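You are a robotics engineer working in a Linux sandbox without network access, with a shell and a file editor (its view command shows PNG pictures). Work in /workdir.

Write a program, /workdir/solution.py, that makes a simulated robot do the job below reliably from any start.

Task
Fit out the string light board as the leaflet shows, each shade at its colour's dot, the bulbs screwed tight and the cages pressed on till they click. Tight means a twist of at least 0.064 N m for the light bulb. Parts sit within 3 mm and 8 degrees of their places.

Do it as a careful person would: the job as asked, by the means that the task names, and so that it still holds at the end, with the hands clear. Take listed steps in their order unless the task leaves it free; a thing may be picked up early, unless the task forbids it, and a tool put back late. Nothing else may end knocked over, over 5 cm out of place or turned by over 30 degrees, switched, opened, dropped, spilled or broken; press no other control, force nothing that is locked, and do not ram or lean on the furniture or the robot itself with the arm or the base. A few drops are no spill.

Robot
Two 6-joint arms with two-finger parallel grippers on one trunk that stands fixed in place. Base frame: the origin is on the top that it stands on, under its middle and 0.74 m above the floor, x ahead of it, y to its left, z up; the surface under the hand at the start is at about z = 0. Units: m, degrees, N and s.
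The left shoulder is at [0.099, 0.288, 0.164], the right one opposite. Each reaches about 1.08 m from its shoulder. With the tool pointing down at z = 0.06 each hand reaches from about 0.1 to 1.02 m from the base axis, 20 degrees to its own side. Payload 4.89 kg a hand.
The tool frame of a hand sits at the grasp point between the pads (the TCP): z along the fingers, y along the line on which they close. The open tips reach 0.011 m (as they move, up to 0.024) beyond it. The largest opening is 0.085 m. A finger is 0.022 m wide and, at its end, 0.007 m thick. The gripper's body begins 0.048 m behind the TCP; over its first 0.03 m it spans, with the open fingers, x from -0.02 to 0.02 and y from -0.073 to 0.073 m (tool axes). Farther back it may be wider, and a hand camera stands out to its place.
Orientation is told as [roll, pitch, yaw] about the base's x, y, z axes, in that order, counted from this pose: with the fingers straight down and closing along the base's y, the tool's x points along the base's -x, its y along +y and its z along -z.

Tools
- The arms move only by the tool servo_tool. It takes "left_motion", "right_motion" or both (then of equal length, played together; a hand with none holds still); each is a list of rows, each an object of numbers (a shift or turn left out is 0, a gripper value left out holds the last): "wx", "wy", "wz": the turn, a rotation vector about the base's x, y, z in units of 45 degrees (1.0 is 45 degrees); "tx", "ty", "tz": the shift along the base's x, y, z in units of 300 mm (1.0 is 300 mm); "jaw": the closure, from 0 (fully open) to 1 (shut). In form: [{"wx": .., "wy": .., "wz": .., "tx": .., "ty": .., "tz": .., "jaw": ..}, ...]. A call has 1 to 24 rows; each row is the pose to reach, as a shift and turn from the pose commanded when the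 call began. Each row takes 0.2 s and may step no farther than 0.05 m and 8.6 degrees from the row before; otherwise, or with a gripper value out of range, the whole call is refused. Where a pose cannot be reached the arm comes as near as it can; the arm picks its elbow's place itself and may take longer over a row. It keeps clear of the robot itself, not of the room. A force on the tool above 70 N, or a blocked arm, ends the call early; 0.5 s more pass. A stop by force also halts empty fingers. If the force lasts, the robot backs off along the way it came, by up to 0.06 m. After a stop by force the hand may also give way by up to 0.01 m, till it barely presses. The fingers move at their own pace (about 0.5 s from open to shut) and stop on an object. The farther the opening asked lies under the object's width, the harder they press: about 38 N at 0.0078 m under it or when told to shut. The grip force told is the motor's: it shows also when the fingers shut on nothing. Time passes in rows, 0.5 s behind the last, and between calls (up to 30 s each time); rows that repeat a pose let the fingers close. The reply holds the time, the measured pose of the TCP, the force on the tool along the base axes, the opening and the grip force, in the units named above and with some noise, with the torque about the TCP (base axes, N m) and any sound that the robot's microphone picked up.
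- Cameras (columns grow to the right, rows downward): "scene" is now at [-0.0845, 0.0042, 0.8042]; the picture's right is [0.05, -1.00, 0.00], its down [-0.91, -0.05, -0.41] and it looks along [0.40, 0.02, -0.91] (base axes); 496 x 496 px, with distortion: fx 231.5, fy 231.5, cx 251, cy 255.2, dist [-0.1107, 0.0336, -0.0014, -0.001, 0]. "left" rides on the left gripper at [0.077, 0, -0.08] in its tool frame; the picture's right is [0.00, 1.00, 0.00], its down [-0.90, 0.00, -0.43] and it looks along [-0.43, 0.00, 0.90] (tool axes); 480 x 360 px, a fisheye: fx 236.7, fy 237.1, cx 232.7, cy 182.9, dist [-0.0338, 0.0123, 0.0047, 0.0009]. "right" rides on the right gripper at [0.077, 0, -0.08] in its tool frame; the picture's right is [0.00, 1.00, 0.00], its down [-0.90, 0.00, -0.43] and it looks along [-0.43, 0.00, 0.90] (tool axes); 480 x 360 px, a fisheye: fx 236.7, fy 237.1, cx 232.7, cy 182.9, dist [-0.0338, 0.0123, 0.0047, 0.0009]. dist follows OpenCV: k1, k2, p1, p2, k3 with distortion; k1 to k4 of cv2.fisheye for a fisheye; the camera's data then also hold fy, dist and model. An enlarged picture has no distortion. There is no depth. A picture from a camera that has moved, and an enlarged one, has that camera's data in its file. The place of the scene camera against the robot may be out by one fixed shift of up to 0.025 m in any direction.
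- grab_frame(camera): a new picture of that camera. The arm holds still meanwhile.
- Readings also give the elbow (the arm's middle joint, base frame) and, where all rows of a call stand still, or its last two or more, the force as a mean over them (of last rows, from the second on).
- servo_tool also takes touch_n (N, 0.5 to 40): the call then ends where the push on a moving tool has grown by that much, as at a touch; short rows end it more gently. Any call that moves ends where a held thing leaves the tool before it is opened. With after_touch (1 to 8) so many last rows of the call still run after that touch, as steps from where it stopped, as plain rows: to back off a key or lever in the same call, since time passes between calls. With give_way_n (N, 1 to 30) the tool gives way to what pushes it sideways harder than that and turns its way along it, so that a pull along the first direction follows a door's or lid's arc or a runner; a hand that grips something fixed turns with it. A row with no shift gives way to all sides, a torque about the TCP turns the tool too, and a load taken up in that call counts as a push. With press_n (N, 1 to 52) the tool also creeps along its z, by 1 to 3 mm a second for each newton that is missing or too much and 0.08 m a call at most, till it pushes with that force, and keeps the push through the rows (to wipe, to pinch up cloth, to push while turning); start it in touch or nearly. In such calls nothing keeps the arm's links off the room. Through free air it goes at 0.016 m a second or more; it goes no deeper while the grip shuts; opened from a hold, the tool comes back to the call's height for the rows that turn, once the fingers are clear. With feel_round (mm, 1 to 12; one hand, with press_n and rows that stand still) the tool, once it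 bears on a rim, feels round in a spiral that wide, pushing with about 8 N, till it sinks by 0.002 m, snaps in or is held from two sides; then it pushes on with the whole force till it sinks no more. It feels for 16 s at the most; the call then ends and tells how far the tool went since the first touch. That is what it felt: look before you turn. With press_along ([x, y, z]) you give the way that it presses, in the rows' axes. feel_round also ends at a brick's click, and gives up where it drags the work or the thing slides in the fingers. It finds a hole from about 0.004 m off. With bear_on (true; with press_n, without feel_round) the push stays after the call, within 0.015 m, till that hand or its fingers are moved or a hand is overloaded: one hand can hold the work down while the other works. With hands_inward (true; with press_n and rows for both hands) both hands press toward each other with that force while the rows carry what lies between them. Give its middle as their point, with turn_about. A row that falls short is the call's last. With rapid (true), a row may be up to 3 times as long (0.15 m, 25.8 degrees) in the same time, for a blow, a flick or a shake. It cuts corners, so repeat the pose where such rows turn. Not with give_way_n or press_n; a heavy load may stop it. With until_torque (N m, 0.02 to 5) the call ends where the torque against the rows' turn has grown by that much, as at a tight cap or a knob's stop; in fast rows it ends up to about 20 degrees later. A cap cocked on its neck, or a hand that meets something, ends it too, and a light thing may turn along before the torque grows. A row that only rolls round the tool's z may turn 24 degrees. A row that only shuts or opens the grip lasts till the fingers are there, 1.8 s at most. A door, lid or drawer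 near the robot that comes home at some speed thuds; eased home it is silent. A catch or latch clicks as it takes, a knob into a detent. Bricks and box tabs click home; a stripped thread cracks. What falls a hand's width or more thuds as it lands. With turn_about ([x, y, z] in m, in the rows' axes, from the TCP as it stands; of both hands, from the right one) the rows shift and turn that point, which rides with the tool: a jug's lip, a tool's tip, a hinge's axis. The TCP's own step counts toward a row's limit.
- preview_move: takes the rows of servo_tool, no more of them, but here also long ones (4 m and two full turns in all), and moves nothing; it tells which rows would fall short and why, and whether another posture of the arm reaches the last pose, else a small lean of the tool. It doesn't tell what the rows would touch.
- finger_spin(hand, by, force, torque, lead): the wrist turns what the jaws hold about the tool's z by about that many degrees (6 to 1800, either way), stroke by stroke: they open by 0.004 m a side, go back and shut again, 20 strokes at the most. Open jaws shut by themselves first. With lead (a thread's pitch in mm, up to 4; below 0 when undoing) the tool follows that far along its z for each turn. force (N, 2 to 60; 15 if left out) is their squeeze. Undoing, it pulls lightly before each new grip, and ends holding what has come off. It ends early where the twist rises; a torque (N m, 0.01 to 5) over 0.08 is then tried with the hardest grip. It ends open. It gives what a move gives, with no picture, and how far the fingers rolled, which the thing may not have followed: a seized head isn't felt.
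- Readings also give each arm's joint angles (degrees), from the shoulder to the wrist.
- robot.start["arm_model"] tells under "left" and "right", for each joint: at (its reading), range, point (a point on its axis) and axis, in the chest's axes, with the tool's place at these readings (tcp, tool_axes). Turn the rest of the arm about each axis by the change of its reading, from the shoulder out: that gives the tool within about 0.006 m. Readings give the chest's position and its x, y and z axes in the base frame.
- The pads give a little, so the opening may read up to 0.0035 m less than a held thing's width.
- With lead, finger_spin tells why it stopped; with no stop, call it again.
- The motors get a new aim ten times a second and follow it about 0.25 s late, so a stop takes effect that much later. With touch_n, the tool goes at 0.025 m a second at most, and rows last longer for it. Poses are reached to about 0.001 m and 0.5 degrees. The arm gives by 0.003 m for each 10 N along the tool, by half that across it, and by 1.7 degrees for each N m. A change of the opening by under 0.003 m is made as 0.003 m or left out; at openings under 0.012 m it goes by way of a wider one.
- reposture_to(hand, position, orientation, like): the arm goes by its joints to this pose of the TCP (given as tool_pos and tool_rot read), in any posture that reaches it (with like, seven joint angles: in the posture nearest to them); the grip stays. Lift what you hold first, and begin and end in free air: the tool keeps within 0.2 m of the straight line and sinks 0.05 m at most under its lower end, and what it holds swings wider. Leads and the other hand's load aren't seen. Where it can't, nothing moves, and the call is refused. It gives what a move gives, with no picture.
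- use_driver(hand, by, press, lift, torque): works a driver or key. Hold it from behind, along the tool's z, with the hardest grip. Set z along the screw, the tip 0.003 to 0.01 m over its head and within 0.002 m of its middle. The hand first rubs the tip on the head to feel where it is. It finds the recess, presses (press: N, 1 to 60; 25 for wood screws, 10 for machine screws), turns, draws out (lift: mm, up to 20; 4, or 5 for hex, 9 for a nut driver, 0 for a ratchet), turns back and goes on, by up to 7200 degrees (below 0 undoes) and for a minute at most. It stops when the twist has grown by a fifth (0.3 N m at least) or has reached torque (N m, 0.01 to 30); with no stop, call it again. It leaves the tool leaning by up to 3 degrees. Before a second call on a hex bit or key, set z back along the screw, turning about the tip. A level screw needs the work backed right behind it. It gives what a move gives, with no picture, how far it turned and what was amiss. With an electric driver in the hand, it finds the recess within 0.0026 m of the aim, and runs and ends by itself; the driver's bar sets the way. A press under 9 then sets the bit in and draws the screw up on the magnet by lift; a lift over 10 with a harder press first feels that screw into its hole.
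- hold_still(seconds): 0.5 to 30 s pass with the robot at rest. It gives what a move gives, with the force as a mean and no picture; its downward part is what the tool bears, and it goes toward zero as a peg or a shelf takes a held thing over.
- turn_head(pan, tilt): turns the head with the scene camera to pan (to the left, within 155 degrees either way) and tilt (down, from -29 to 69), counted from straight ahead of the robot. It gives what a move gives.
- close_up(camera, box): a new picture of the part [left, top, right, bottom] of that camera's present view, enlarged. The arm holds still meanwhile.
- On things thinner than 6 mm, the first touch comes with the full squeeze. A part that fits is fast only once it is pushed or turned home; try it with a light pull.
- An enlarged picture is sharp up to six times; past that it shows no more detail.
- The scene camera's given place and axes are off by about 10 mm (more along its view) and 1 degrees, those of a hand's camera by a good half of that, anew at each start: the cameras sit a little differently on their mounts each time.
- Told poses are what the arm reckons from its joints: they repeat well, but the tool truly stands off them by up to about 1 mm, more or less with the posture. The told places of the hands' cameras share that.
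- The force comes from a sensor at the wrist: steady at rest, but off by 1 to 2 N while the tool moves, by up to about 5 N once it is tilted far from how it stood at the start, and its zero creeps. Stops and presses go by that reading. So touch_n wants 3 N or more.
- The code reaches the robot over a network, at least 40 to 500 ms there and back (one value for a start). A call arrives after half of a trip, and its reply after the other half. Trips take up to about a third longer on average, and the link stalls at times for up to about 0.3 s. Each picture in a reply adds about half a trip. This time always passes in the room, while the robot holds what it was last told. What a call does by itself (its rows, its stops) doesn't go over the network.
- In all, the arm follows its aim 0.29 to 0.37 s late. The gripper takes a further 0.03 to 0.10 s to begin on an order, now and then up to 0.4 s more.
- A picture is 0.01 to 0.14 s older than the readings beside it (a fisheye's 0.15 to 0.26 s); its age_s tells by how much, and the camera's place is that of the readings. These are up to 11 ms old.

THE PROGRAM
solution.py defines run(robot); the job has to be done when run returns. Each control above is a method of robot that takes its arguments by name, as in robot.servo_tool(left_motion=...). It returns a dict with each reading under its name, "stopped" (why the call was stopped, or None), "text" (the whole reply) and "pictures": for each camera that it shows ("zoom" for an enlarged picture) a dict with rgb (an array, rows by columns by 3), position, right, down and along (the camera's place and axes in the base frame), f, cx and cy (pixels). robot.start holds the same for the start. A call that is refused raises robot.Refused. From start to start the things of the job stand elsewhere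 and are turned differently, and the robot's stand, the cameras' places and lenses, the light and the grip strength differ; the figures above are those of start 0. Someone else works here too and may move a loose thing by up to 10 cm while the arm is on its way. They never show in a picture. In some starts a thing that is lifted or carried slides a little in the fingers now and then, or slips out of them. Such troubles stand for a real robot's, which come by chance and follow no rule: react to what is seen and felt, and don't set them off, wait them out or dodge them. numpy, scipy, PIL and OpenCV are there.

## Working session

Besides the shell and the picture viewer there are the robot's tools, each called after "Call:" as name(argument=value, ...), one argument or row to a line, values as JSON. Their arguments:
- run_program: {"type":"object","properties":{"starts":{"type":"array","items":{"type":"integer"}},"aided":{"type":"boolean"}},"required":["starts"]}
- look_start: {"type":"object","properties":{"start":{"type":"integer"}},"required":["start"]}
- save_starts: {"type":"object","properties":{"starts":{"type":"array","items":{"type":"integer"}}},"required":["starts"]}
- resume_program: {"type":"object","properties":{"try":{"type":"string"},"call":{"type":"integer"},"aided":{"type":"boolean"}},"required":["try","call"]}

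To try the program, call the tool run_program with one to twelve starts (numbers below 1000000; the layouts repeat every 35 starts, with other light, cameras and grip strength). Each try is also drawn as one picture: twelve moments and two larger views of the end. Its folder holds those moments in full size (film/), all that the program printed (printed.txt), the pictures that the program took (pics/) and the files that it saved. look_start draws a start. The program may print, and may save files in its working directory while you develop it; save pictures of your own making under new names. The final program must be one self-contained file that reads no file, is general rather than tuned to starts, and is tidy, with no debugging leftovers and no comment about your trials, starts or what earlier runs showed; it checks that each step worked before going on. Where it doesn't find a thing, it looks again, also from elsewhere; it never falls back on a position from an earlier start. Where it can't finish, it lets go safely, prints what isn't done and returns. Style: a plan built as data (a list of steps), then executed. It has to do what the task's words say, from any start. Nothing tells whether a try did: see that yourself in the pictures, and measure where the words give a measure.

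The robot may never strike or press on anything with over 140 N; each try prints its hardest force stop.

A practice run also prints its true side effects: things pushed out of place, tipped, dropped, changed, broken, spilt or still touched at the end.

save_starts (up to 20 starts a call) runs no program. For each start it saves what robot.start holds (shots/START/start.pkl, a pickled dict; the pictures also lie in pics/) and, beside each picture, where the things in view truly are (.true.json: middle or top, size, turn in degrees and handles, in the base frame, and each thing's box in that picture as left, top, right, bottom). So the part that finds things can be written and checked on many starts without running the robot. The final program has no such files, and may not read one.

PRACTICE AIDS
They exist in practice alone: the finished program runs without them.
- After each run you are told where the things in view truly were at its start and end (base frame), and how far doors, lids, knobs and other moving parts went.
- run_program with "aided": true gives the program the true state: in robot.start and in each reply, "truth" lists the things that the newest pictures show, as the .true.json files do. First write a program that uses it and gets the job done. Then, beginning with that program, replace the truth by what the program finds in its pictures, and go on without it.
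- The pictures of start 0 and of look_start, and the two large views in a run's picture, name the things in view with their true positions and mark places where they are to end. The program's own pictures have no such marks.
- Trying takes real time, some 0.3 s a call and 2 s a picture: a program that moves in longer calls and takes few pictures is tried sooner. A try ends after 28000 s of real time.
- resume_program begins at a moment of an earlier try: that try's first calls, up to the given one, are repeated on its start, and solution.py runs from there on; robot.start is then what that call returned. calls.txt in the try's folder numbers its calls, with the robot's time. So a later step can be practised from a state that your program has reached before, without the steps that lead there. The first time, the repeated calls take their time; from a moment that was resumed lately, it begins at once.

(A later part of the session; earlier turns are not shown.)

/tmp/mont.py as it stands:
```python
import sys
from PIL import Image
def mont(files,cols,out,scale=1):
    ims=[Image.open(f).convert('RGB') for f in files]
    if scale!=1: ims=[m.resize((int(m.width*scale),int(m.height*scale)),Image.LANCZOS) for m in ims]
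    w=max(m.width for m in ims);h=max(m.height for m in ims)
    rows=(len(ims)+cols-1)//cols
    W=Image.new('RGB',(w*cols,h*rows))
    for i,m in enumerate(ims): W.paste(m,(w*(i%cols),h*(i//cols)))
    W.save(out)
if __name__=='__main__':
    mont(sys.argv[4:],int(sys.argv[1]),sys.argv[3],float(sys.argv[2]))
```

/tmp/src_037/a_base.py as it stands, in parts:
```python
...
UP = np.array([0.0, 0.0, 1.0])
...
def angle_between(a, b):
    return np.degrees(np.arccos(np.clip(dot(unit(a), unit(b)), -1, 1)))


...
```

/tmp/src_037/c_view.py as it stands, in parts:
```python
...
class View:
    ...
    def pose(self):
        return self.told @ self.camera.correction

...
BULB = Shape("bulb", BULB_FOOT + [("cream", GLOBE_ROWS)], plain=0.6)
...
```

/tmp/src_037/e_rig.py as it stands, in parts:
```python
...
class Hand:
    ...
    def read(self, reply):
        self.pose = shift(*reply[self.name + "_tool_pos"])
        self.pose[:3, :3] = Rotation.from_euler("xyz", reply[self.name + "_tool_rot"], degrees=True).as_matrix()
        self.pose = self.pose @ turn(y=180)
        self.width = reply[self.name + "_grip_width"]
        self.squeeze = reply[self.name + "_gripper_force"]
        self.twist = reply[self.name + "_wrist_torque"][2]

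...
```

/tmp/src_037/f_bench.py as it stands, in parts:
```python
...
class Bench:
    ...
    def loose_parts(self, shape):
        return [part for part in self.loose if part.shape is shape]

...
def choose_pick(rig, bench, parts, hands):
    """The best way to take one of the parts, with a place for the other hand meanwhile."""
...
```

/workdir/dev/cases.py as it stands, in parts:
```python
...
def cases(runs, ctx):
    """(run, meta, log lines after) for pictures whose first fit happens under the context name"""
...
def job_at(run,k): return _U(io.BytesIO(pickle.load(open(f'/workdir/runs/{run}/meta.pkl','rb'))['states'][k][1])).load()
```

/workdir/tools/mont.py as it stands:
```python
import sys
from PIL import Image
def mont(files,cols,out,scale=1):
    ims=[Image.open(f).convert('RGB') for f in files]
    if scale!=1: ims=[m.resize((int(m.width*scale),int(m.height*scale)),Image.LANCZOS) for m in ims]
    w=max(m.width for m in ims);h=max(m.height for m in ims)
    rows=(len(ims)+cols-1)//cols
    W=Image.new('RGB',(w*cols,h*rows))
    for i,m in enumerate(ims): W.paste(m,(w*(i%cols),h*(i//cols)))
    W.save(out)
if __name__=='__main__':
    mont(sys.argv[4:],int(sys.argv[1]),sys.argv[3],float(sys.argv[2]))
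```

Call:
run_program(
  starts=[20,21,22,23,24,142,147,148,153,156,157,158],
  aided=false,
)

```text
start 20: the program ran to its end; ended at 1613 s after 834 calls; force stops 0; side effects: none; picture: runs/037_start20/film.png
truly, at the start (base frame, m): light board middle [0.37, 0.03, 0.031], turned -90.0 degrees; sealing ring middle [0.174, 0.133, 0.004], turned -48.0 degrees; red shade middle [0.178, -0.332, 0.009], turned -160.0 degrees; sealing ring middle [0.288, 0.158, 0.004], turned -159.0 degrees; yellow shade middle [0.09, 0.179, 0.009], turned 145.0 degrees; sealing ring middle [0.19, 0.011, 0.004], turned 160.0 degrees; green shade middle [0.21, 0.343, 0.009], turned 54.0 degrees; sealing ring middle [0.288, 0.006, 0.004], turned -95.0 degrees; blue shade middle [0.23, -0.184, 0.009], turned -165.0 degrees; sealing ring middle [0.253, -0.067, 0.004], turned -69.0 degrees; pink shade middle [0.304, 0.439, 0.009], turned 68.0 degrees; light bulb middle [0.448, 0.218, 0.019], turned 11.0 degrees; bulb cage middle [0.35, 0.338, 0.025], turned -46.0 degrees; light bulb middle [0.463, 0.087, 0.044], turned -89.0 degrees; bulb cage middle [0.492, 0.438, 0.025], turned -27.0 degrees; light bulb middle [0.464, 0.029, 0.044], turned -89.0 degrees
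truly, at the end (base frame, m): light board middle [0.371, 0.029, 0.031], turned -90.0 degrees; sealing ring middle [0.371, -0.035, 0.049], turned -43.0 degrees; red shade middle [0.37, 0.199, 0.062], turned 14.0 degrees; yellow shade middle [0.37, 0.121, 0.062], turned -126.0 degrees; sealing ring middle [0.371, -0.113, 0.049], turned 136.0 degrees; green shade middle [0.37, 0.043, 0.062], turned -56.0 degrees; sealing ring middle [0.372, 0.12, 0.049], turned -91.0 degrees; blue shade middle [0.37, -0.036, 0.062], turned 97.0 degrees; sealing ring middle [0.371, 0.043, 0.049], turned -67.0 degrees; pink shade middle [0.371, -0.112, 0.062], turned 88.0 degrees; light bulb middle [0.371, -0.113, 0.08], turned 36.0 degrees; bulb cage middle [0.371, -0.112, 0.095], turned 152.0 degrees; light bulb middle [0.37, 0.199, 0.08], turned -18.0 degrees; bulb cage middle [0.37, 0.121, 0.095], turned 138.0 degrees; light bulb middle [0.371, 0.121, 0.08], turned -154.0 degrees; bulb cage middle [0.37, -0.036, 0.095], turned 162.0 degrees
put_on: stopped in row 7 (left hand): the held thing left the tool; the commanded pose is now the measured one
put_on: stopped in row 8 (right hand): the held thing left the tool; the commanded pose is now the measured one
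The board is fitted out.
calls 834 t 1613 pics 140 cpu 118

start 21: the program ran to its end; ended at 1661 s after 820 calls; force stops 0; side effects: none; picture: runs/037_start21/film.png
truly, at the start (base frame, m): light board middle [0.35, -0.073, 0.031], turned -88.0 degrees; sealing ring middle [0.207, 0.056, 0.004], turned 83.0 degrees; red shade middle [0.291, -0.38, 0.009], turned 49.0 degrees; sealing ring middle [0.167, -0.052, 0.004], turned 75.0 degrees; yellow shade middle [0.097, 0.077, 0.009], turned -12.0 degrees; sealing ring middle [0.258, -0.03, 0.004], turned -70.0 degrees; green shade middle [0.236, 0.242, 0.009], turned -42.0 degrees; sealing ring middle [0.245, -0.133, 0.004], turned 109.0 degrees; blue shade middle [0.129, -0.257, 0.009], turned 115.0 degrees; sealing ring middle [0.217, -0.215, 0.004], turned -98.0 degrees; pink shade middle [0.125, 0.248, 0.009], turned 65.0 degrees; light bulb middle [0.496, 0.068, 0.044], turned -95.0 degrees; bulb cage middle [0.321, 0.226, 0.038], turned -95.0 degrees; light bulb middle [0.491, 0.01, 0.044], turned -95.0 degrees; bulb cage middle [0.409, 0.356, 0.025], turned 159.0 degrees; light bulb middle [0.486, -0.048, 0.044], turned -95.0 degrees
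truly, at the end (base frame, m): light board middle [0.344, -0.075, 0.031], turned -87.0 degrees; sealing ring middle [0.34, 0.017, 0.049], turned 25.0 degrees; red shade middle [0.334, 0.095, 0.062], turned 48.0 degrees; sealing ring middle [0.343, -0.062, 0.049], turned 46.0 degrees; yellow shade middle [0.34, 0.017, 0.062], turned 87.0 degrees; sealing ring middle [0.347, -0.139, 0.049], turned -90.0 degrees; green shade middle [0.343, -0.061, 0.062], turned 110.0 degrees; sealing ring middle [0.336, 0.095, 0.049], turned -153.0 degrees; blue shade middle [0.347, -0.138, 0.062], turned -3.0 degrees; sealing ring middle [0.35, -0.217, 0.049], turned -157.0 degrees; pink shade middle [0.35, -0.216, 0.062], turned -172.0 degrees; light bulb middle [0.347, -0.139, 0.08], turned -96.0 degrees; bulb cage middle [0.334, 0.095, 0.095], turned -96.0 degrees; light bulb middle [0.34, 0.017, 0.08], turned -155.0 degrees; bulb cage middle [0.347, -0.138, 0.095], turned 3.0 degrees; light bulb middle [0.343, -0.061, 0.08], turned -92.0 degrees
put_on: the fingers didn't find the ring
put_on: the fingers didn't find the ring
put_on: the ring is not where it was seen
The board is fitted out.
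calls 820 t 1661 pics 136 cpu 120

start 22: the program ran to its end; ended at 1513 s after 744 calls; force stops 0; side effects: none; picture: runs/037_start22/film.png
truly, at the start (base frame, m): light board middle [0.37, -0.07, 0.031], turned -90.0 degrees; sealing ring middle [0.17, -0.06, 0.004], turned 20.0 degrees; red shade middle [0.293, -0.427, 0.009], turned 103.0 degrees; sealing ring middle [0.284, 0.052, 0.004], turned -112.0 degrees; yellow shade middle [0.203, 0.123, 0.009], turned -29.0 degrees; sealing ring middle [0.278, -0.009, 0.004], turned 106.0 degrees; green shade middle [0.202, 0.239, 0.009], turned -82.0 degrees; sealing ring middle [0.229, -0.125, 0.004], turned -88.0 degrees; blue shade middle [0.089, -0.167, 0.009], turned -142.0 degrees; sealing ring middle [0.252, -0.198, 0.004], turned -124.0 degrees; pink shade middle [0.301, 0.249, 0.009], turned -12.0 degrees; light bulb middle [0.473, 0.096, 0.019], turned -17.0 degrees; bulb cage middle [0.383, 0.274, 0.025], turned 100.0 degrees; light bulb middle [0.434, -0.004, 0.019], turned 88.0 degrees; bulb cage middle [0.411, 0.378, 0.025], turned 75.0 degrees; light bulb middle [0.48, -0.07, 0.044], turned -90.0 degrees
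truly, at the end (base frame, m): light board middle [0.374, -0.07, 0.031], turned -91.0 degrees; sealing ring middle [0.376, 0.101, 0.049], turned -176.0 degrees; red shade middle [0.376, 0.1, 0.062], turned 123.0 degrees; sealing ring middle [0.372, -0.211, 0.049], turned -116.0 degrees; yellow shade middle [0.375, 0.022, 0.062], turned -30.0 degrees; sealing ring middle [0.373, -0.132, 0.049], turned 47.0 degrees; green shade middle [0.374, -0.055, 0.062], turned 15.0 degrees; sealing ring middle [0.375, 0.022, 0.049], turned -91.0 degrees; blue shade middle [0.373, -0.134, 0.062], turned 128.0 degrees; sealing ring middle [0.374, -0.055, 0.049], turned -110.0 degrees; pink shade middle [0.372, -0.211, 0.062], turned -13.0 degrees; light bulb middle [0.373, -0.134, 0.08], turned -74.0 degrees; bulb cage middle [0.383, 0.274, 0.025], turned 100.0 degrees; light bulb middle [0.434, -0.004, 0.019], turned 88.0 degrees; bulb cage middle [0.374, -0.055, 0.095], turned -2.0 degrees; light bulb middle [0.375, 0.022, 0.08], turned -85.0 degrees
put_on: the bulb had to be moved to where it can be taken well
put_on: the fingers met something on the way in
put_on: the fingers met something on the way in
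put_on: the fingers met something on the way in
put_on: the fingers met something on the way in
put_on: the fingers met something on the way in
put_on: no room for the fingers round the bulb
put_on: no room for the fingers round the bulb
put_on: no room for the fingers round the bulb
Not done: put_on the bulb at the pink dot
Not done: tighten the bulb at the pink dot
Not done: put_on the cage at the pink dot
Not done: press the cage at the pink dot
calls 744 t 1513 pics 114 cpu 89

start 23: the program ran to its end; ended at 1576 s after 791 calls; force stops 0; side effects: none; picture: runs/037_start23/film.png
truly, at the start (base frame, m): light board middle [0.343, -0.098, 0.031], turned -88.0 degrees; sealing ring middle [0.242, 0.061, 0.004], turned -22.0 degrees; red shade middle [0.26, -0.411, 0.009], turned -143.0 degrees; sealing ring middle [0.224, -0.002, 0.004], turned -171.0 degrees; yellow shade middle [0.123, 0.087, 0.009], turned -37.0 degrees; sealing ring middle [0.258, -0.119, 0.004], turned -92.0 degrees; green shade middle [0.132, 0.252, 0.009], turned -2.0 degrees; sealing ring middle [0.152, 0.008, 0.004], turned 87.0 degrees; blue shade middle [0.137, -0.242, 0.009], turned -145.0 degrees; sealing ring middle [0.229, -0.209, 0.004], turned -74.0 degrees; pink shade middle [0.291, 0.331, 0.009], turned 15.0 degrees; light bulb middle [0.472, 0.004, 0.044], turned -86.0 degrees; bulb cage middle [0.339, 0.234, 0.025], turned -82.0 degrees; light bulb middle [0.476, -0.054, 0.044], turned -86.0 degrees; bulb cage middle [0.399, 0.334, 0.025], turned -84.0 degrees; light bulb middle [0.479, -0.112, 0.044], turned -86.0 degrees
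truly, at the end (base frame, m): light board middle [0.342, -0.1, 0.031], turned -88.0 degrees; sealing ring middle [0.339, -0.008, 0.049], turned -15.0 degrees; red shade middle [0.337, 0.069, 0.062], turned -144.0 degrees; sealing ring middle [0.336, 0.07, 0.049], turned -13.0 degrees; yellow shade middle [0.338, -0.008, 0.062], turned -37.0 degrees; sealing ring middle [0.344, -0.163, 0.049], turned -88.0 degrees; green shade middle [0.341, -0.087, 0.062], turned 10.0 degrees; sealing ring middle [0.347, -0.242, 0.049], turned 137.0 degrees; blue shade middle [0.344, -0.164, 0.062], turned -164.0 degrees; sealing ring middle [0.342, -0.087, 0.049], turned -80.0 degrees; pink shade middle [0.347, -0.242, 0.062], turned 77.0 degrees; light bulb middle [0.339, -0.008, 0.08], turned -9.0 degrees; bulb cage middle [0.347, -0.242, 0.095], turned 3.0 degrees; light bulb middle [0.342, -0.086, 0.08], turned -151.0 degrees; bulb cage middle [0.344, -0.164, 0.095], turned 8.0 degrees; light bulb middle [0.344, -0.164, 0.08], turned -86.0 degrees
put_on: the fingers didn't find the ring
put_on: the ring is not where it was seen
The board is fitted out.
calls 791 t 1576 pics 126 cpu 90

start 24: the program ran to its end; ended at 1565 s after 750 calls; force stops 0; side effects: none; picture: runs/037_start24/film.png
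truly, at the start (base frame, m): light board middle [0.37, -0.02, 0.031], turned -90.0 degrees; sealing ring middle [0.271, 0.084, 0.004], turned -6.0 degrees; red shade middle [0.19, -0.328, 0.009], turned -92.0 degrees; sealing ring middle [0.189, -0.022, 0.004], turned 132.0 degrees; yellow shade middle [0.259, 0.204, 0.009], turned -57.0 degrees; sealing ring middle [0.276, -0.014, 0.004], turned -139.0 degrees; green shade middle [0.147, 0.309, 0.009], turned -77.0 degrees; sealing ring middle [0.214, -0.097, 0.004], turned 108.0 degrees; blue shade middle [0.242, -0.23, 0.009], turned -83.0 degrees; sealing ring middle [0.156, -0.11, 0.004], turned 169.0 degrees; pink shade middle [0.303, 0.401, 0.009], turned -99.0 degrees; light bulb middle [0.477, 0.177, 0.018], turned 70.0 degrees; bulb cage middle [0.351, 0.277, 0.038], turned -73.0 degrees; light bulb middle [0.481, 0.031, 0.044], turned -91.0 degrees; bulb cage middle [0.414, 0.383, 0.025], turned -43.0 degrees; light bulb middle [0.479, -0.027, 0.044], turned -91.0 degrees
truly, at the end (base frame, m): light board middle [0.371, -0.021, 0.031], turned -90.0 degrees; sealing ring middle [0.371, 0.149, 0.049], turned 163.0 degrees; red shade middle [0.37, 0.149, 0.062], turned 30.0 degrees; sealing ring middle [0.371, -0.007, 0.049], turned 119.0 degrees; yellow shade middle [0.37, 0.071, 0.062], turned -56.0 degrees; sealing ring middle [0.371, 0.071, 0.049], turned -135.0 degrees; green shade middle [0.37, -0.007, 0.062], turned 135.0 degrees; sealing ring middle [0.372, -0.085, 0.049], turned 117.0 degrees; blue shade middle [0.371, -0.085, 0.062], turned 177.0 degrees; sealing ring middle [0.371, -0.163, 0.049], turned 170.0 degrees; pink shade middle [0.371, -0.163, 0.062], turned -100.0 degrees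; light bulb middle [0.371, -0.163, 0.08], turned 151.0 degrees; bulb cage middle [0.37, 0.149, 0.095], turned -73.0 degrees; light bulb middle [0.371, 0.149, 0.08], turned -162.0 degrees; bulb cage middle [0.37, 0.071, 0.095], turned 180.0 degrees; light bulb middle [0.371, 0.071, 0.08], turned -162.0 degrees
The board is fitted out.
calls 750 t 1565 pics 112 cpu 73

start 142: the program ran to its end; ended at 1563 s after 771 calls; force stops 0; side effects: none; picture: runs/037_start142/film.png
truly, at the start (base frame, m): light board middle [0.37, -0.07, 0.031], turned -90.0 degrees; sealing ring middle [0.103, -0.017, 0.004], turned -71.0 degrees; red shade middle [0.23, -0.425, 0.009], turned 158.0 degrees; sealing ring middle [0.194, -0.031, 0.004], turned -128.0 degrees; yellow shade middle [0.207, 0.159, 0.009], turned 95.0 degrees; sealing ring middle [0.27, -0.033, 0.004], turned 141.0 degrees; green shade middle [0.254, 0.236, 0.009], turned -87.0 degrees; sealing ring middle [0.274, -0.13, 0.004], turned 16.0 degrees; blue shade middle [0.24, -0.275, 0.009], turned -110.0 degrees; sealing ring middle [0.182, -0.118, 0.004], turned -82.0 degrees; pink shade middle [0.128, 0.266, 0.009], turned -111.0 degrees; light bulb middle [0.469, 0.101, 0.019], turned 158.0 degrees; bulb cage middle [0.365, 0.235, 0.038], turned -90.0 degrees; light bulb middle [0.468, -0.029, 0.044], turned -89.0 degrees; bulb cage middle [0.343, 0.301, 0.025], turned 176.0 degrees; light bulb middle [0.469, -0.087, 0.044], turned -89.0 degrees
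truly, at the end (base frame, m): light board middle [0.374, -0.068, 0.031], turned -90.0 degrees; sealing ring middle [0.373, -0.21, 0.049], turned -68.0 degrees; red shade middle [0.375, 0.102, 0.062], turned 162.0 degrees; sealing ring middle [0.374, -0.133, 0.049], turned -135.0 degrees; yellow shade middle [0.374, 0.024, 0.062], turned 83.0 degrees; sealing ring middle [0.376, 0.102, 0.049], turned -44.0 degrees; green shade middle [0.373, -0.054, 0.062], turned -87.0 degrees; sealing ring middle [0.375, -0.054, 0.049], turned 18.0 degrees; blue shade middle [0.374, -0.133, 0.062], turned -171.0 degrees; sealing ring middle [0.376, 0.023, 0.049], turned -90.0 degrees; pink shade middle [0.373, -0.21, 0.062], turned 100.0 degrees; light bulb middle [0.373, -0.21, 0.08], turned 1.0 degrees; bulb cage middle [0.374, 0.024, 0.095], turned -161.0 degrees; light bulb middle [0.375, 0.024, 0.08], turned -15.0 degrees; bulb cage middle [0.373, -0.21, 0.095], turned -2.0 degrees; light bulb middle [0.375, -0.054, 0.08], turned -18.0 degrees
put_on: the fingers didn't find the ring
put_on: the ring is not where it was seen
The board is fitted out.
calls 771 t 1563 pics 123 cpu 91

start 147: the program ran to its end; ended at 1563 s after 790 calls; force stops 0; side effects: none; picture: runs/037_start147/film.png
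truly, at the start (base frame, m): light board middle [0.358, -0.074, 0.031], turned -91.0 degrees; sealing ring middle [0.14, -0.027, 0.004], turned -90.0 degrees; red shade middle [0.268, -0.42, 0.009], turned -141.0 degrees; sealing ring middle [0.208, -0.003, 0.004], turned -93.0 degrees; yellow shade middle [0.23, 0.146, 0.009], turned 175.0 degrees; sealing ring middle [0.262, -0.112, 0.004], turned -143.0 degrees; green shade middle [0.136, 0.27, 0.009], turned -78.0 degrees; sealing ring middle [0.181, -0.094, 0.004], turned 169.0 degrees; blue shade middle [0.247, -0.291, 0.009], turned 172.0 degrees; sealing ring middle [0.23, -0.202, 0.004], turned -32.0 degrees; pink shade middle [0.201, 0.362, 0.009], turned -77.0 degrees; light bulb middle [0.449, 0.056, 0.044], turned -81.0 degrees; bulb cage middle [0.293, 0.26, 0.025], turned -40.0 degrees; light bulb middle [0.458, -0.001, 0.044], turned -81.0 degrees; bulb cage middle [0.419, 0.246, 0.025], turned 94.0 degrees; light bulb middle [0.466, -0.058, 0.044], turned -81.0 degrees
truly, at the end (base frame, m): light board middle [0.371, -0.071, 0.031], turned -92.0 degrees; sealing ring middle [0.377, 0.098, 0.049], turned 90.0 degrees; red shade middle [0.376, 0.099, 0.062], turned -42.0 degrees; sealing ring middle [0.369, -0.135, 0.049], turned -91.0 degrees; yellow shade middle [0.373, 0.021, 0.062], turned 174.0 degrees; sealing ring middle [0.372, -0.058, 0.049], turned -180.0 degrees; green shade middle [0.372, -0.058, 0.062], turned 130.0 degrees; sealing ring middle [0.374, 0.02, 0.049], turned 175.0 degrees; blue shade middle [0.37, -0.135, 0.062], turned 72.0 degrees; sealing ring middle [0.367, -0.213, 0.049], turned -92.0 degrees; pink shade middle [0.367, -0.213, 0.062], turned 121.0 degrees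; light bulb middle [0.369, -0.135, 0.08], turned -78.0 degrees; bulb cage middle [0.37, -0.135, 0.095], turned 150.0 degrees; light bulb middle [0.374, 0.021, 0.08], turned -15.0 degrees; bulb cage middle [0.372, -0.058, 0.095], turned -4.0 degrees; light bulb middle [0.372, -0.057, 0.08], turned -81.0 degrees
put_on: the fingers didn't find the ring
put_on: the ring is not where it was seen
The board is fitted out.
calls 790 t 1563 pics 124 cpu 100

start 148: the program ran to its end; ended at 1425 s after 762 calls; force stops 0; side effects: none; picture: runs/037_start148/film.png
truly, at the start (base frame, m): light board middle [0.369, -0.128, 0.031], turned -91.0 degrees; sealing ring middle [0.246, -0.027, 0.004], turned -57.0 degrees; red shade middle [0.26, -0.287, 0.009], turned 151.0 degrees; sealing ring middle [0.157, 0.051, 0.004], turned 144.0 degrees; yellow shade middle [0.256, 0.137, 0.009], turned -99.0 degrees; sealing ring middle [0.192, -0.106, 0.004], turned -94.0 degrees; green shade middle [0.27, 0.243, 0.009], turned 165.0 degrees; sealing ring middle [0.262, -0.205, 0.004], turned -103.0 degrees; blue shade middle [0.111, -0.243, 0.009], turned 71.0 degrees; sealing ring middle [0.17, -0.168, 0.004], turned -78.0 degrees; pink shade middle [0.149, 0.259, 0.009], turned -39.0 degrees; light bulb middle [0.469, 0.071, 0.044], turned -86.0 degrees; bulb cage middle [0.363, 0.245, 0.038], turned -95.0 degrees; light bulb middle [0.472, 0.013, 0.044], turned -86.0 degrees; bulb cage middle [0.4, 0.363, 0.025], turned -4.0 degrees; light bulb middle [0.476, -0.045, 0.044], turned -86.0 degrees
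truly, at the end (base frame, m): light board middle [0.36, -0.133, 0.031], turned -91.0 degrees; sealing ring middle [0.362, -0.042, 0.049], turned -51.0 degrees; red shade middle [0.363, 0.037, 0.062], turned 151.0 degrees; sealing ring middle [0.364, 0.036, 0.049], turned -47.0 degrees; yellow shade middle [0.362, -0.041, 0.062], turned -99.0 degrees; sealing ring middle [0.36, -0.12, 0.049], turned -131.0 degrees; green shade middle [0.36, -0.119, 0.062], turned -56.0 degrees; sealing ring middle [0.356, -0.275, 0.049], turned -136.0 degrees; blue shade middle [0.358, -0.197, 0.062], turned 49.0 degrees; sealing ring middle [0.358, -0.196, 0.049], turned -88.0 degrees; pink shade middle [0.356, -0.274, 0.062], turned -32.0 degrees; light bulb middle [0.356, -0.275, 0.08], turned -82.0 degrees; bulb cage middle [0.363, 0.037, 0.095], turned -157.0 degrees; light bulb middle [0.358, -0.197, 0.08], turned -27.0 degrees; bulb cage middle [0.362, -0.041, 0.095], turned -6.0 degrees; light bulb middle [0.362, -0.041, 0.08], turned -14.0 degrees
The board is fitted out.
calls 762 t 1425 pics 110 cpu 68

start 153: the program ran to its end; ended at 1778 s after 791 calls; force stops 0; side effects: none; picture: runs/037_start153/film.png
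truly, at the start (base frame, m): light board middle [0.332, -0.132, 0.031], turned -88.0 degrees; sealing ring middle [0.207, -0.011, 0.004], turned -10.0 degrees; red shade middle [0.205, -0.422, 0.009], turned 156.0 degrees; yellow shade middle [0.226, 0.146, 0.009], turned -83.0 degrees; sealing ring middle [0.224, -0.073, 0.004], turned -97.0 degrees; green shade middle [0.2, 0.241, 0.009], turned -82.0 degrees; sealing ring middle [0.229, -0.164, 0.004], turned 145.0 degrees; blue shade middle [0.219, -0.29, 0.009], turned -108.0 degrees; sealing ring middle [0.103, -0.157, 0.004], turned -37.0 degrees; pink shade middle [0.193, 0.372, 0.009], turned -67.0 degrees; light bulb middle [0.433, 0.008, 0.044], turned -93.0 degrees; bulb cage middle [0.29, 0.229, 0.025], turned -179.0 degrees; light bulb middle [0.43, -0.05, 0.044], turned -93.0 degrees; bulb cage middle [0.394, 0.265, 0.025], turned -2.0 degrees; light bulb middle [0.428, -0.108, 0.044], turned -93.0 degrees; bulb cage middle [0.385, 0.186, 0.038], turned -85.0 degrees
truly, at the end (base frame, m): light board middle [0.339, -0.13, 0.031], turned -88.0 degrees; sealing ring middle [0.335, -0.039, 0.049], turned 28.0 degrees; red shade middle [0.332, 0.04, 0.062], turned 155.0 degrees; sealing ring middle [0.343, -0.272, 0.049], turned 55.0 degrees; yellow shade middle [0.335, -0.037, 0.062], turned -92.0 degrees; sealing ring middle [0.337, -0.116, 0.049], turned -90.0 degrees; green shade middle [0.338, -0.115, 0.062], turned -82.0 degrees; sealing ring middle [0.332, 0.041, 0.049], turned -43.0 degrees; blue shade middle [0.341, -0.194, 0.062], turned -176.0 degrees; sealing ring middle [0.341, -0.195, 0.049], turned -136.0 degrees; pink shade middle [0.344, -0.272, 0.062], turned 154.0 degrees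; light bulb middle [0.336, -0.038, 0.08], turned -153.0 degrees; bulb cage middle [0.335, -0.037, 0.095], turned 1.0 degrees; light bulb middle [0.338, -0.116, 0.08], turned -149.0 degrees; bulb cage middle [0.341, -0.194, 0.095], turned 3.0 degrees; light bulb middle [0.341, -0.194, 0.08], turned -146.0 degrees
put_on: the fingers didn't find the ring
put_on: the ring is not where it was seen
The board is fitted out.
calls 791 t 1778 pics 125 cpu 85

start 156: the program ran to its end; ended at 1494 s after 694 calls; force stops 0; side effects: none; picture: runs/037_start156/film.png
truly, at the start (base frame, m): light board middle [0.37, 0.03, 0.031], turned -90.0 degrees; sealing ring middle [0.262, 0.037, 0.004], turned 8.0 degrees; red shade middle [0.15, -0.29, 0.009], turned 35.0 degrees; sealing ring middle [0.275, 0.131, 0.004], turned -121.0 degrees; yellow shade middle [0.259, 0.246, 0.009], turned -111.0 degrees; sealing ring middle [0.211, 0.132, 0.004], turned -9.0 degrees; green shade middle [0.312, 0.358, 0.009], turned -104.0 degrees; sealing ring middle [0.205, -0.118, 0.004], turned -3.0 degrees; blue shade middle [0.247, -0.201, 0.009], turned -141.0 degrees; sealing ring middle [0.277, -0.081, 0.004], turned 67.0 degrees; pink shade middle [0.195, 0.363, 0.009], turned -9.0 degrees; light bulb middle [0.478, 0.164, 0.044], turned -86.0 degrees; bulb cage middle [0.417, 0.371, 0.025], turned 129.0 degrees; light bulb middle [0.482, 0.106, 0.044], turned -86.0 degrees; bulb cage middle [0.425, 0.47, 0.025], turned -1.0 degrees; light bulb middle [0.487, 0.048, 0.044], turned -86.0 degrees
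truly, at the end (base frame, m): light board middle [0.373, 0.032, 0.031], turned -91.0 degrees; sealing ring middle [0.373, 0.046, 0.049], turned -3.0 degrees; red shade middle [0.375, 0.203, 0.062], turned 135.0 degrees; sealing ring middle [0.375, 0.202, 0.049], turned 43.0 degrees; yellow shade middle [0.373, 0.124, 0.062], turned -12.0 degrees; sealing ring middle [0.374, 0.125, 0.049], turned -6.0 degrees; green shade middle [0.373, 0.047, 0.062], turned -105.0 degrees; sealing ring middle [0.371, -0.11, 0.049], turned -1.0 degrees; blue shade middle [0.372, -0.032, 0.062], turned 119.0 degrees; sealing ring middle [0.373, -0.032, 0.049], turned 67.0 degrees; pink shade middle [0.371, -0.109, 0.062], turned 11.0 degrees; light bulb middle [0.373, 0.046, 0.08], turned -20.0 degrees; bulb cage middle [0.373, 0.124, 0.095], turned -7.0 degrees; light bulb middle [0.372, -0.032, 0.08], turned -80.0 degrees; bulb cage middle [0.372, -0.032, 0.095], turned 119.0 degrees; light bulb middle [0.374, 0.124, 0.08], turned -27.0 degrees
The board is fitted out.
calls 694 t 1494 pics 110 cpu 68

start 157: the program ran to its end; ended at 1683 s after 798 calls; force stops 0; side effects: none; picture: runs/037_start157/film.png
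truly, at the start (base frame, m): light board middle [0.356, -0.058, 0.031], turned -88.0 degrees; sealing ring middle [0.167, 0.137, 0.004], turned 71.0 degrees; red shade middle [0.08, -0.235, 0.009], turned -39.0 degrees; sealing ring middle [0.254, 0.001, 0.004], turned -22.0 degrees; yellow shade middle [0.265, 0.135, 0.009], turned -90.0 degrees; sealing ring middle [0.26, -0.19, 0.004], turned -94.0 degrees; green shade middle [0.234, 0.232, 0.009], turned 76.0 degrees; sealing ring middle [0.238, -0.127, 0.004], turned -75.0 degrees; blue shade middle [0.231, -0.303, 0.009], turned -1.0 degrees; sealing ring middle [0.079, -0.127, 0.004], turned -3.0 degrees; pink shade middle [0.172, 0.331, 0.009], turned -73.0 degrees; light bulb middle [0.475, 0.101, 0.018], turned 82.0 degrees; bulb cage middle [0.395, 0.28, 0.038], turned -68.0 degrees; light bulb middle [0.48, -0.012, 0.044], turned -90.0 degrees; bulb cage middle [0.286, 0.32, 0.025], turned -45.0 degrees; light bulb middle [0.48, -0.07, 0.044], turned -90.0 degrees
truly, at the end (base frame, m): light board middle [0.362, -0.057, 0.031], turned -89.0 degrees; sealing ring middle [0.363, -0.12, 0.049], turned 71.0 degrees; red shade middle [0.359, 0.113, 0.062], turned -69.0 degrees; sealing ring middle [0.358, 0.112, 0.049], turned 139.0 degrees; yellow shade middle [0.36, 0.034, 0.062], turned -90.0 degrees; sealing ring middle [0.365, -0.197, 0.049], turned -89.0 degrees; green shade middle [0.362, -0.043, 0.062], turned 157.0 degrees; sealing ring middle [0.361, -0.042, 0.049], turned -3.0 degrees; blue shade middle [0.363, -0.121, 0.062], turned -70.0 degrees; sealing ring middle [0.36, 0.034, 0.049], turned 1.0 degrees; pink shade middle [0.364, -0.198, 0.062], turned 130.0 degrees; light bulb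 middle [0.365, -0.199, 0.08], turned -25.0 degrees; bulb cage middle [0.359, 0.113, 0.095], turned -128.0 degrees; light bulb middle [0.36, 0.035, 0.08], turned -19.0 degrees; bulb cage middle [0.364, -0.198, 0.095], turned -168.0 degrees; light bulb middle [0.362, -0.043, 0.08], turned -85.0 degrees
put_on: the bulb had to be moved to where it can be taken well
The board is fitted out.
calls 798 t 1682 pics 116 cpu 81

start 158: the program ran to its end; ended at 1664 s after 752 calls; force stops 0; side effects: none; picture: runs/037_start158/film.png
truly, at the start (base frame, m): light board middle [0.332, 0.062, 0.031], turned -91.0 degrees; sealing ring middle [0.236, 0.094, 0.004], turned -120.0 degrees; red shade middle [0.052, -0.201, 0.009], turned -107.0 degrees; sealing ring middle [0.163, 0.098, 0.004], turned 166.0 degrees; yellow shade middle [0.213, 0.236, 0.009], turned -109.0 degrees; sealing ring middle [0.221, -0.047, 0.004], turned -177.0 degrees; green shade middle [0.187, 0.382, 0.009], turned -67.0 degrees; sealing ring middle [0.149, -0.081, 0.004], turned -141.0 degrees; blue shade middle [0.248, -0.25, 0.009], turned -175.0 degrees; sealing ring middle [0.125, 0.002, 0.004], turned 91.0 degrees; pink shade middle [0.317, 0.49, 0.009], turned -91.0 degrees; light bulb middle [0.431, 0.148, 0.044], turned -92.0 degrees; bulb cage middle [0.406, 0.351, 0.025], turned 36.0 degrees; light bulb middle [0.429, 0.09, 0.044], turned -92.0 degrees; bulb cage middle [0.294, 0.393, 0.025], turned -16.0 degrees; light bulb middle [0.427, 0.032, 0.044], turned -92.0 degrees
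truly, at the end (base frame, m): light board middle [0.336, 0.065, 0.031], turned -91.0 degrees; sealing ring middle [0.339, 0.234, 0.049], turned 46.0 degrees; red shade middle [0.34, 0.235, 0.062], turned -106.0 degrees; sealing ring middle [0.337, 0.157, 0.049], turned 154.0 degrees; yellow shade middle [0.338, 0.157, 0.062], turned -49.0 degrees; sealing ring middle [0.335, 0.078, 0.049], turned 180.0 degrees; green shade middle [0.336, 0.079, 0.062], turned 133.0 degrees; sealing ring middle [0.334, 0.001, 0.049], turned -140.0 degrees; blue shade middle [0.334, 0.001, 0.062], turned 94.0 degrees; sealing ring middle [0.332, -0.077, 0.049], turned -116.0 degrees; pink shade middle [0.332, -0.077, 0.062], turned -161.0 degrees; light bulb middle [0.334, 0.001, 0.08], turned -85.0 degrees; bulb cage middle [0.336, 0.079, 0.095], turned -87.0 degrees; light bulb middle [0.336, 0.079, 0.08], turned 53.0 degrees; bulb cage middle [0.332, -0.077, 0.095], turned -1.0 degrees; light bulb middle [0.339, 0.235, 0.08], turned -153.0 degrees
The board is fitted out.
calls 752 t 1664 pics 114 cpu 76
```

```bash
cd /workdir && cat tools/brief.sh; grep -n "=== step 18" runs/037_start22/log.txt; awk '/=== step 18/,0' runs/037_start22/log.txt | grep -v " \. [LR] " | head -70 | cut -c1-170
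```

```text
#!/bin/bash
# brief.sh RUN [FROM_STEP] [LINES]
awk -v k="=== step ${2:-0}\$" '$0 ~ k {f=1} f' /workdir/runs/$1/log.txt | grep -E "===|fit (ring|shade|bulb|cage)|SETBACK|seat_ring|FEEL|->|put_down|hand_over|survey|REFUSED" | sed -E 's/^ *([0-9]+) +[0-9.]+ +/\1 /; s/ yaw[-0-9.]+//; s/moved/mv/' | cut -c1-120 | head -${3:-60}
959: 550 1056.7  === step 18
 550 1056.7  === step 18
 550 1056.7  put_on bulb 4
 550 1056.7    fetch 
 550 1056.7      pick right part(436,-3,19) tilt20 gap-6.2 open19 cost0.45 cpu0.4
 551 1062.8      sight_part 
 552 1062.8        fit bulb sup0.78 at(434.0,-4.6,20.2) tilt87.5 moved(-1.6,-1.2,1.7) 
 552 1062.8        fit bulb sup0.50 at(429.7,-29.2,18.7) tilt92.8 moved(-1.9,-1.7,0.2) 
 552 1062.8      pick right part(433,-5,19) tilt20 gap-4.7 open19 cost0.45 cpu0.2
 553 1064.3      close_on 
 555 1068.0        SETBACK the fingers met something on the way in
 555 1068.0  recover 
 556 1069.9  put_on bulb 4
 556 1069.9    fetch 
 556 1069.9      pick right part(433,-5,19) tilt20 gap-6.4 open35 cost0.5 cpu0.4
 557 1071.7      sight_part 
 558 1071.7        fit bulb sup0.76 at(434.1,-4.5,20.0) tilt88.5 moved(0.9,0.3,1.4) 
 558 1071.7        fit bulb sup0.54 at(430.0,-29.0,18.9) tilt90.6 moved(-1.2,-2.2,0.4) 
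 558 1071.7      pick right part(433,-4,19) tilt20 gap-6.4 open35 cost0.5 cpu0.2
 559 1073.2      close_on 
 561 1077.0        SETBACK the fingers met something on the way in
 561 1077.0  recover 
 562 1078.9    stand_clear 
 564 1089.0  put_on bulb 4
 564 1089.0    fetch 
 564 1089.0      pick left part(433,-4,19) tilt20 gap-4.8 open19 cost0.45 cpu0.8
 566 1098.8      sight_part 
 567 1098.8        fit bulb sup0.75 at(434.5,-3.9,19.7) tilt87.4 moved(1.1,0.5,1.1) 
 567 1098.8        fit bulb sup0.43 at(430.6,-29.3,19.7) tilt93.8 moved(-2.8,-1.0,1.1) 
 567 1098.8      pick left part(434,-4,19) tilt20 gap-5.2 open19 cost0.45 cpu0.2
 568 1100.3      close_on 
 570 1104.0        SETBACK the fingers met something on the way in
 570 1104.0  recover 
 571 1105.9  put_on bulb 4
 571 1105.9    fetch 
 571 1105.9      pick left part(434,-4,19) tilt20 gap-6.5 open35 cost0.5 cpu0.4
 572 1107.6      sight_part 
 573 1107.6        fit bulb sup0.70 at(434.7,-3.9,19.5) tilt87.6 moved(0.7,0.2,0.9) 
 573 1107.6        fit bulb sup0.55 at(430.7,-29.4,19.6) tilt93.0 moved(-3.3,-1.3,1.1) 
 573 1107.6      pick left part(434,-4,19) tilt20 gap-6.5 open35 cost0.5 cpu0.2
 574 1109.2      close_on 
 576 1112.9        SETBACK the fingers met something on the way in
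 576 1112.9  recover 
 577 1114.8    stand_clear 
 579 1124.8  put_on bulb 4
 579 1124.8    fetch 
 579 1124.8      pick left part(434,-4,19) tilt20 gap-5.2 open19 cost0.45 cpu0.8
 581 1134.7      sight_part 
 582 1134.7        fit bulb sup0.74 at(434.5,-3.9,19.7) tilt87.0 moved(0.2,0.2,1.1) 
 582 1134.7        fit bulb sup0.51 at(430.3,-29.2,19.2) tilt93.4 moved(-2.0,-1.2,0.7) 
 582 1134.7      pick left part(434,-4,19) tilt20 gap-5.3 open19 cost0.45 cpu0.2
 583 1136.2      close_on 
 585 1139.9        SETBACK the fingers met something on the way in
 585 1139.9  recover 
 586 1141.8  put_on bulb 4
 586 1141.8    fetch 
 586 1141.8      pick left part(434,-4,19) tilt10 gap-8.5 open43 cost0.9 cpu0.4
 587 1143.7      sight_part 
 588 1143.7        fit bulb sup0.80 at(434.2,-3.9,18.8) tilt89.7 moved(0.2,0.2,0.3) 
 588 1143.7        fit bulb sup0.59 at(431.0,-27.7,17.7) tilt92.6 moved(-1.0,0.4,-0.8) 
 588 1143.7      pick left part(434,-4,19) tilt10 gap-9.0 open43 cost0.9 cpu0.2
 588 1143.7      SETBACK no room for the fingers round the bulb
 588 1143.7  recover 
 589 1146.3    stand_clear 
 591 1153.9  put_on bulb 4
 591 1153.9    fetch 
 591 1153.9      pick left part(434,-4,19) tilt18 gap-11.2 open40 cost0.3 cpu0.7
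 593 1161.6      sight_part 
 594 1161.6        fit bulb sup0.86 at(434.0,-3.8,18.5) tilt90.2 moved(-0.1,0.1,-0.0) 
 594 1161.6        fit bulb sup0.68 at(430.9,-27.2,17.1) tilt91.8 moved(-1.2,-1.3,-1.5) 
 594 1161.6      pick left part(434,-4,19) tilt18 gap-11.2 open40 cost0.3 cpu0.2
```

View /workdir/runs/037_start22/film.png

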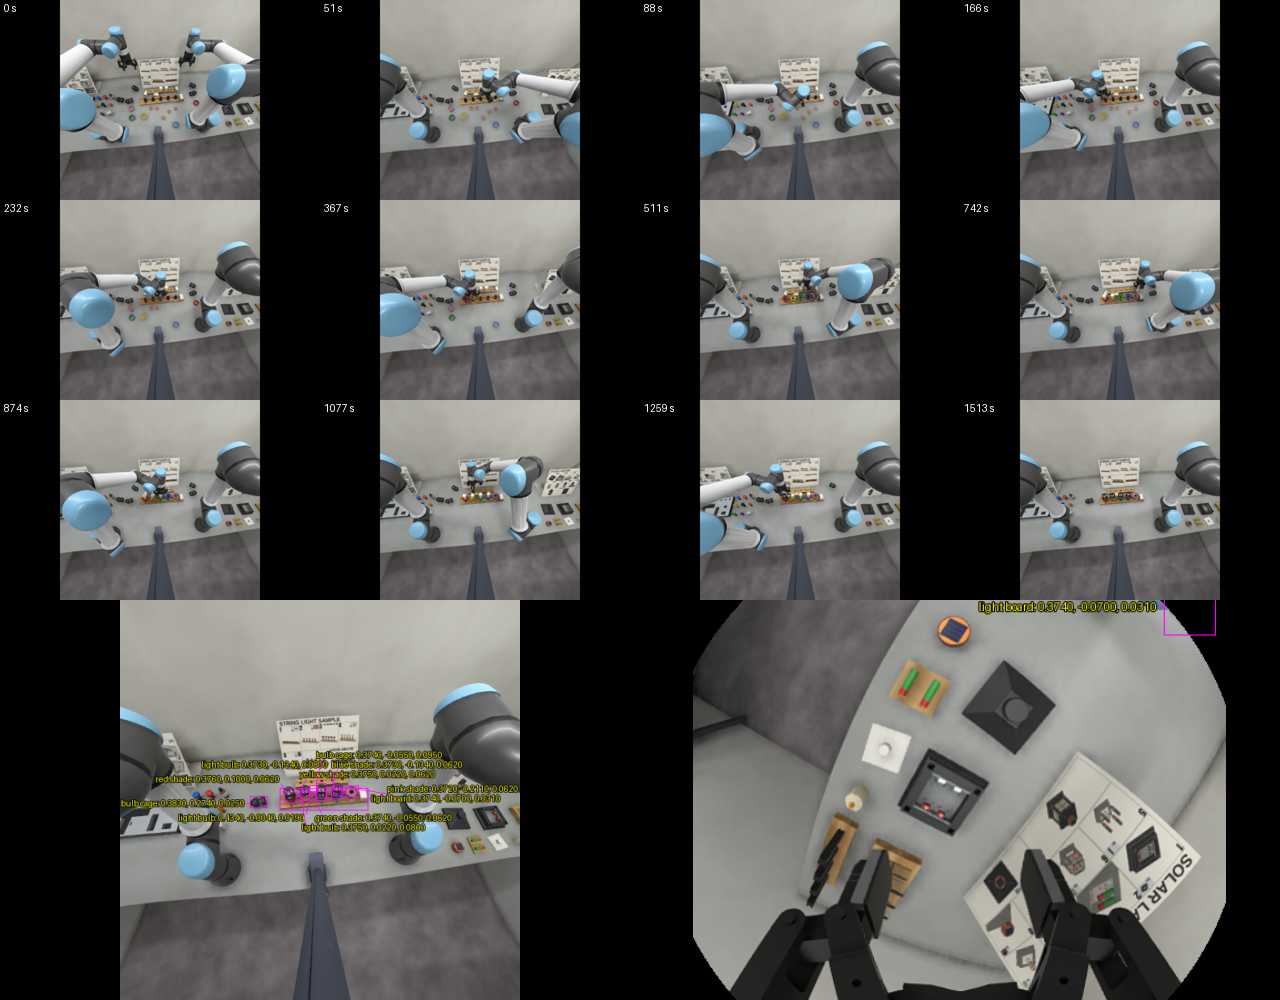

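```bash
cd /workdir && python3 tools/mont.py 3 0.8 /tmp/m.png runs/037_start22/ov/0552_bulb.jpg runs/037_start22/ov/0567_bulb.jpg runs/037_start22/ov/0594_bulb.jpg; cat > /tmp/t9.py <<'E'
exec(open('/workdir/dev/lib.py').read()); exec(open('/workdir/dev/cases.py').read())
for k in (0,5,10,12,18):
    job=job_at('037_start22',k); rig,bench=job.rig,job.bench
    print('step',k,'board',bench.board[:2,3],'tray',bench.tray[:2,3],'leaflet',bench.leaflet[:2,3])
    for p in bench.loose_parts(BULB):
        try:
            pk=choose_pick(rig,bench,[p],rig.hands)
            print('  ',p.pose[:3,3],p.pose[:3,2],pk.hand.name,f"merit{pk.merit:.2f} gap{pk.gap*1e3:.1f} cost{pk.hold.cost} open{pk.opening*1e3:.0f} tilt{angle_between(pk.tool[:3,2],-UP):.0f}")
        except Setback as e: print('  ',p.pose[:3,3],e)
E
python3 /tmp/t9.py
```

```text
step 0 board [ 0.3698 -0.0566] tray [ 0.4805 -0.0712] leaflet [ 0.5436 -0.0784]
   [ 0.481 -0.071  0.044] [0. 0. 1.] left merit1.15 gap19.9 cost0.0 open55 tilt0
   [ 0.483  -0.253   0.0186] [1. 0. 0.] left merit0.48 gap9.6 cost0.45 open31 tilt0
   [ 0.481 -0.13   0.044] [0. 0. 1.] right merit1.13 gap22.1 cost0.0 open55 tilt0
   [0.472  0.095  0.0186] [-0.9659  0.2588  0.    ] left merit-0.68 gap9.2 cost0.9 open55 tilt30
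   [ 0.433  -0.005   0.0186] [-0. -1.  0.] left merit-0.73 gap1.3 cost0.45 open19 tilt0
step 5 board [ 0.3697 -0.0561] tray [ 0.4805 -0.0712] leaflet [ 0.5436 -0.0784]
   [ 0.481 -0.071  0.044] [0. 0. 1.] right merit1.13 gap22.1 cost0.0 open55 tilt0
   [ 0.483  -0.253   0.0186] [1. 0. 0.] left merit0.52 gap9.6 cost0.45 open31 tilt0
   [ 0.481 -0.13   0.044] [0. 0. 1.] right merit1.13 gap22.1 cost0.0 open55 tilt0
   [0.472  0.095  0.0186] [-0.9659  0.2588  0.    ] left merit-0.51 gap9.2 cost0.9 open55 tilt30
   [ 0.433  -0.005   0.0186] [-0. -1.  0.] left merit-0.75 gap1.3 cost0.45 open19 tilt0
step 10 board [ 0.3696 -0.0564] tray [ 0.4805 -0.0712] leaflet [ 0.5436 -0.0784]
   [ 0.481 -0.071  0.044] [0. 0. 1.] right merit1.13 gap22.1 cost0.0 open55 tilt0
   [ 0.483  -0.253   0.0186] [1. 0. 0.] left merit0.52 gap9.6 cost0.45 open31 tilt0
   [ 0.481 -0.13   0.044] [0. 0. 1.] right merit1.13 gap22.1 cost0.0 open55 tilt0
   [0.472  0.095  0.0186] [-0.9659  0.2588  0.    ] left merit-0.51 gap9.2 cost0.9 open55 tilt30
   [ 0.433  -0.005   0.0186] [-0. -1.  0.] left merit-1.21 gap-0.6 cost0.45 open19 tilt10
step 12 board [ 0.373 -0.055] tray [ 0.4819 -0.071 ] leaflet [ 0.5436 -0.0784]
   [ 0.4815 -0.0713  0.044 ] [ 0.0011 -0.0001  1.    ] right merit1.26 gap22.1 cost0.0 open55 tilt0
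   [ 0.483  -0.253   0.0186] [1. 0. 0.] right merit0.59 gap9.9 cost0.45 open31 tilt0
   [0.472  0.095  0.0186] [-0.9659  0.2588  0.    ] right merit-0.52 gap9.7 cost0.9 open55 tilt30
   [ 0.433  -0.005   0.0186] [-0. -1.  0.] right merit-1.20 gap-0.2 cost0.45 open19 tilt20
step 18 board [ 0.3755 -0.0554] tray [ 0.4813 -0.0707] leaflet [ 0.5436 -0.0784]
   [ 0.4356 -0.0034  0.0185] [-0.0391 -0.9992 -0.0004] right merit-2.41 gap-6.2 cost0.45 open19 tilt20
```

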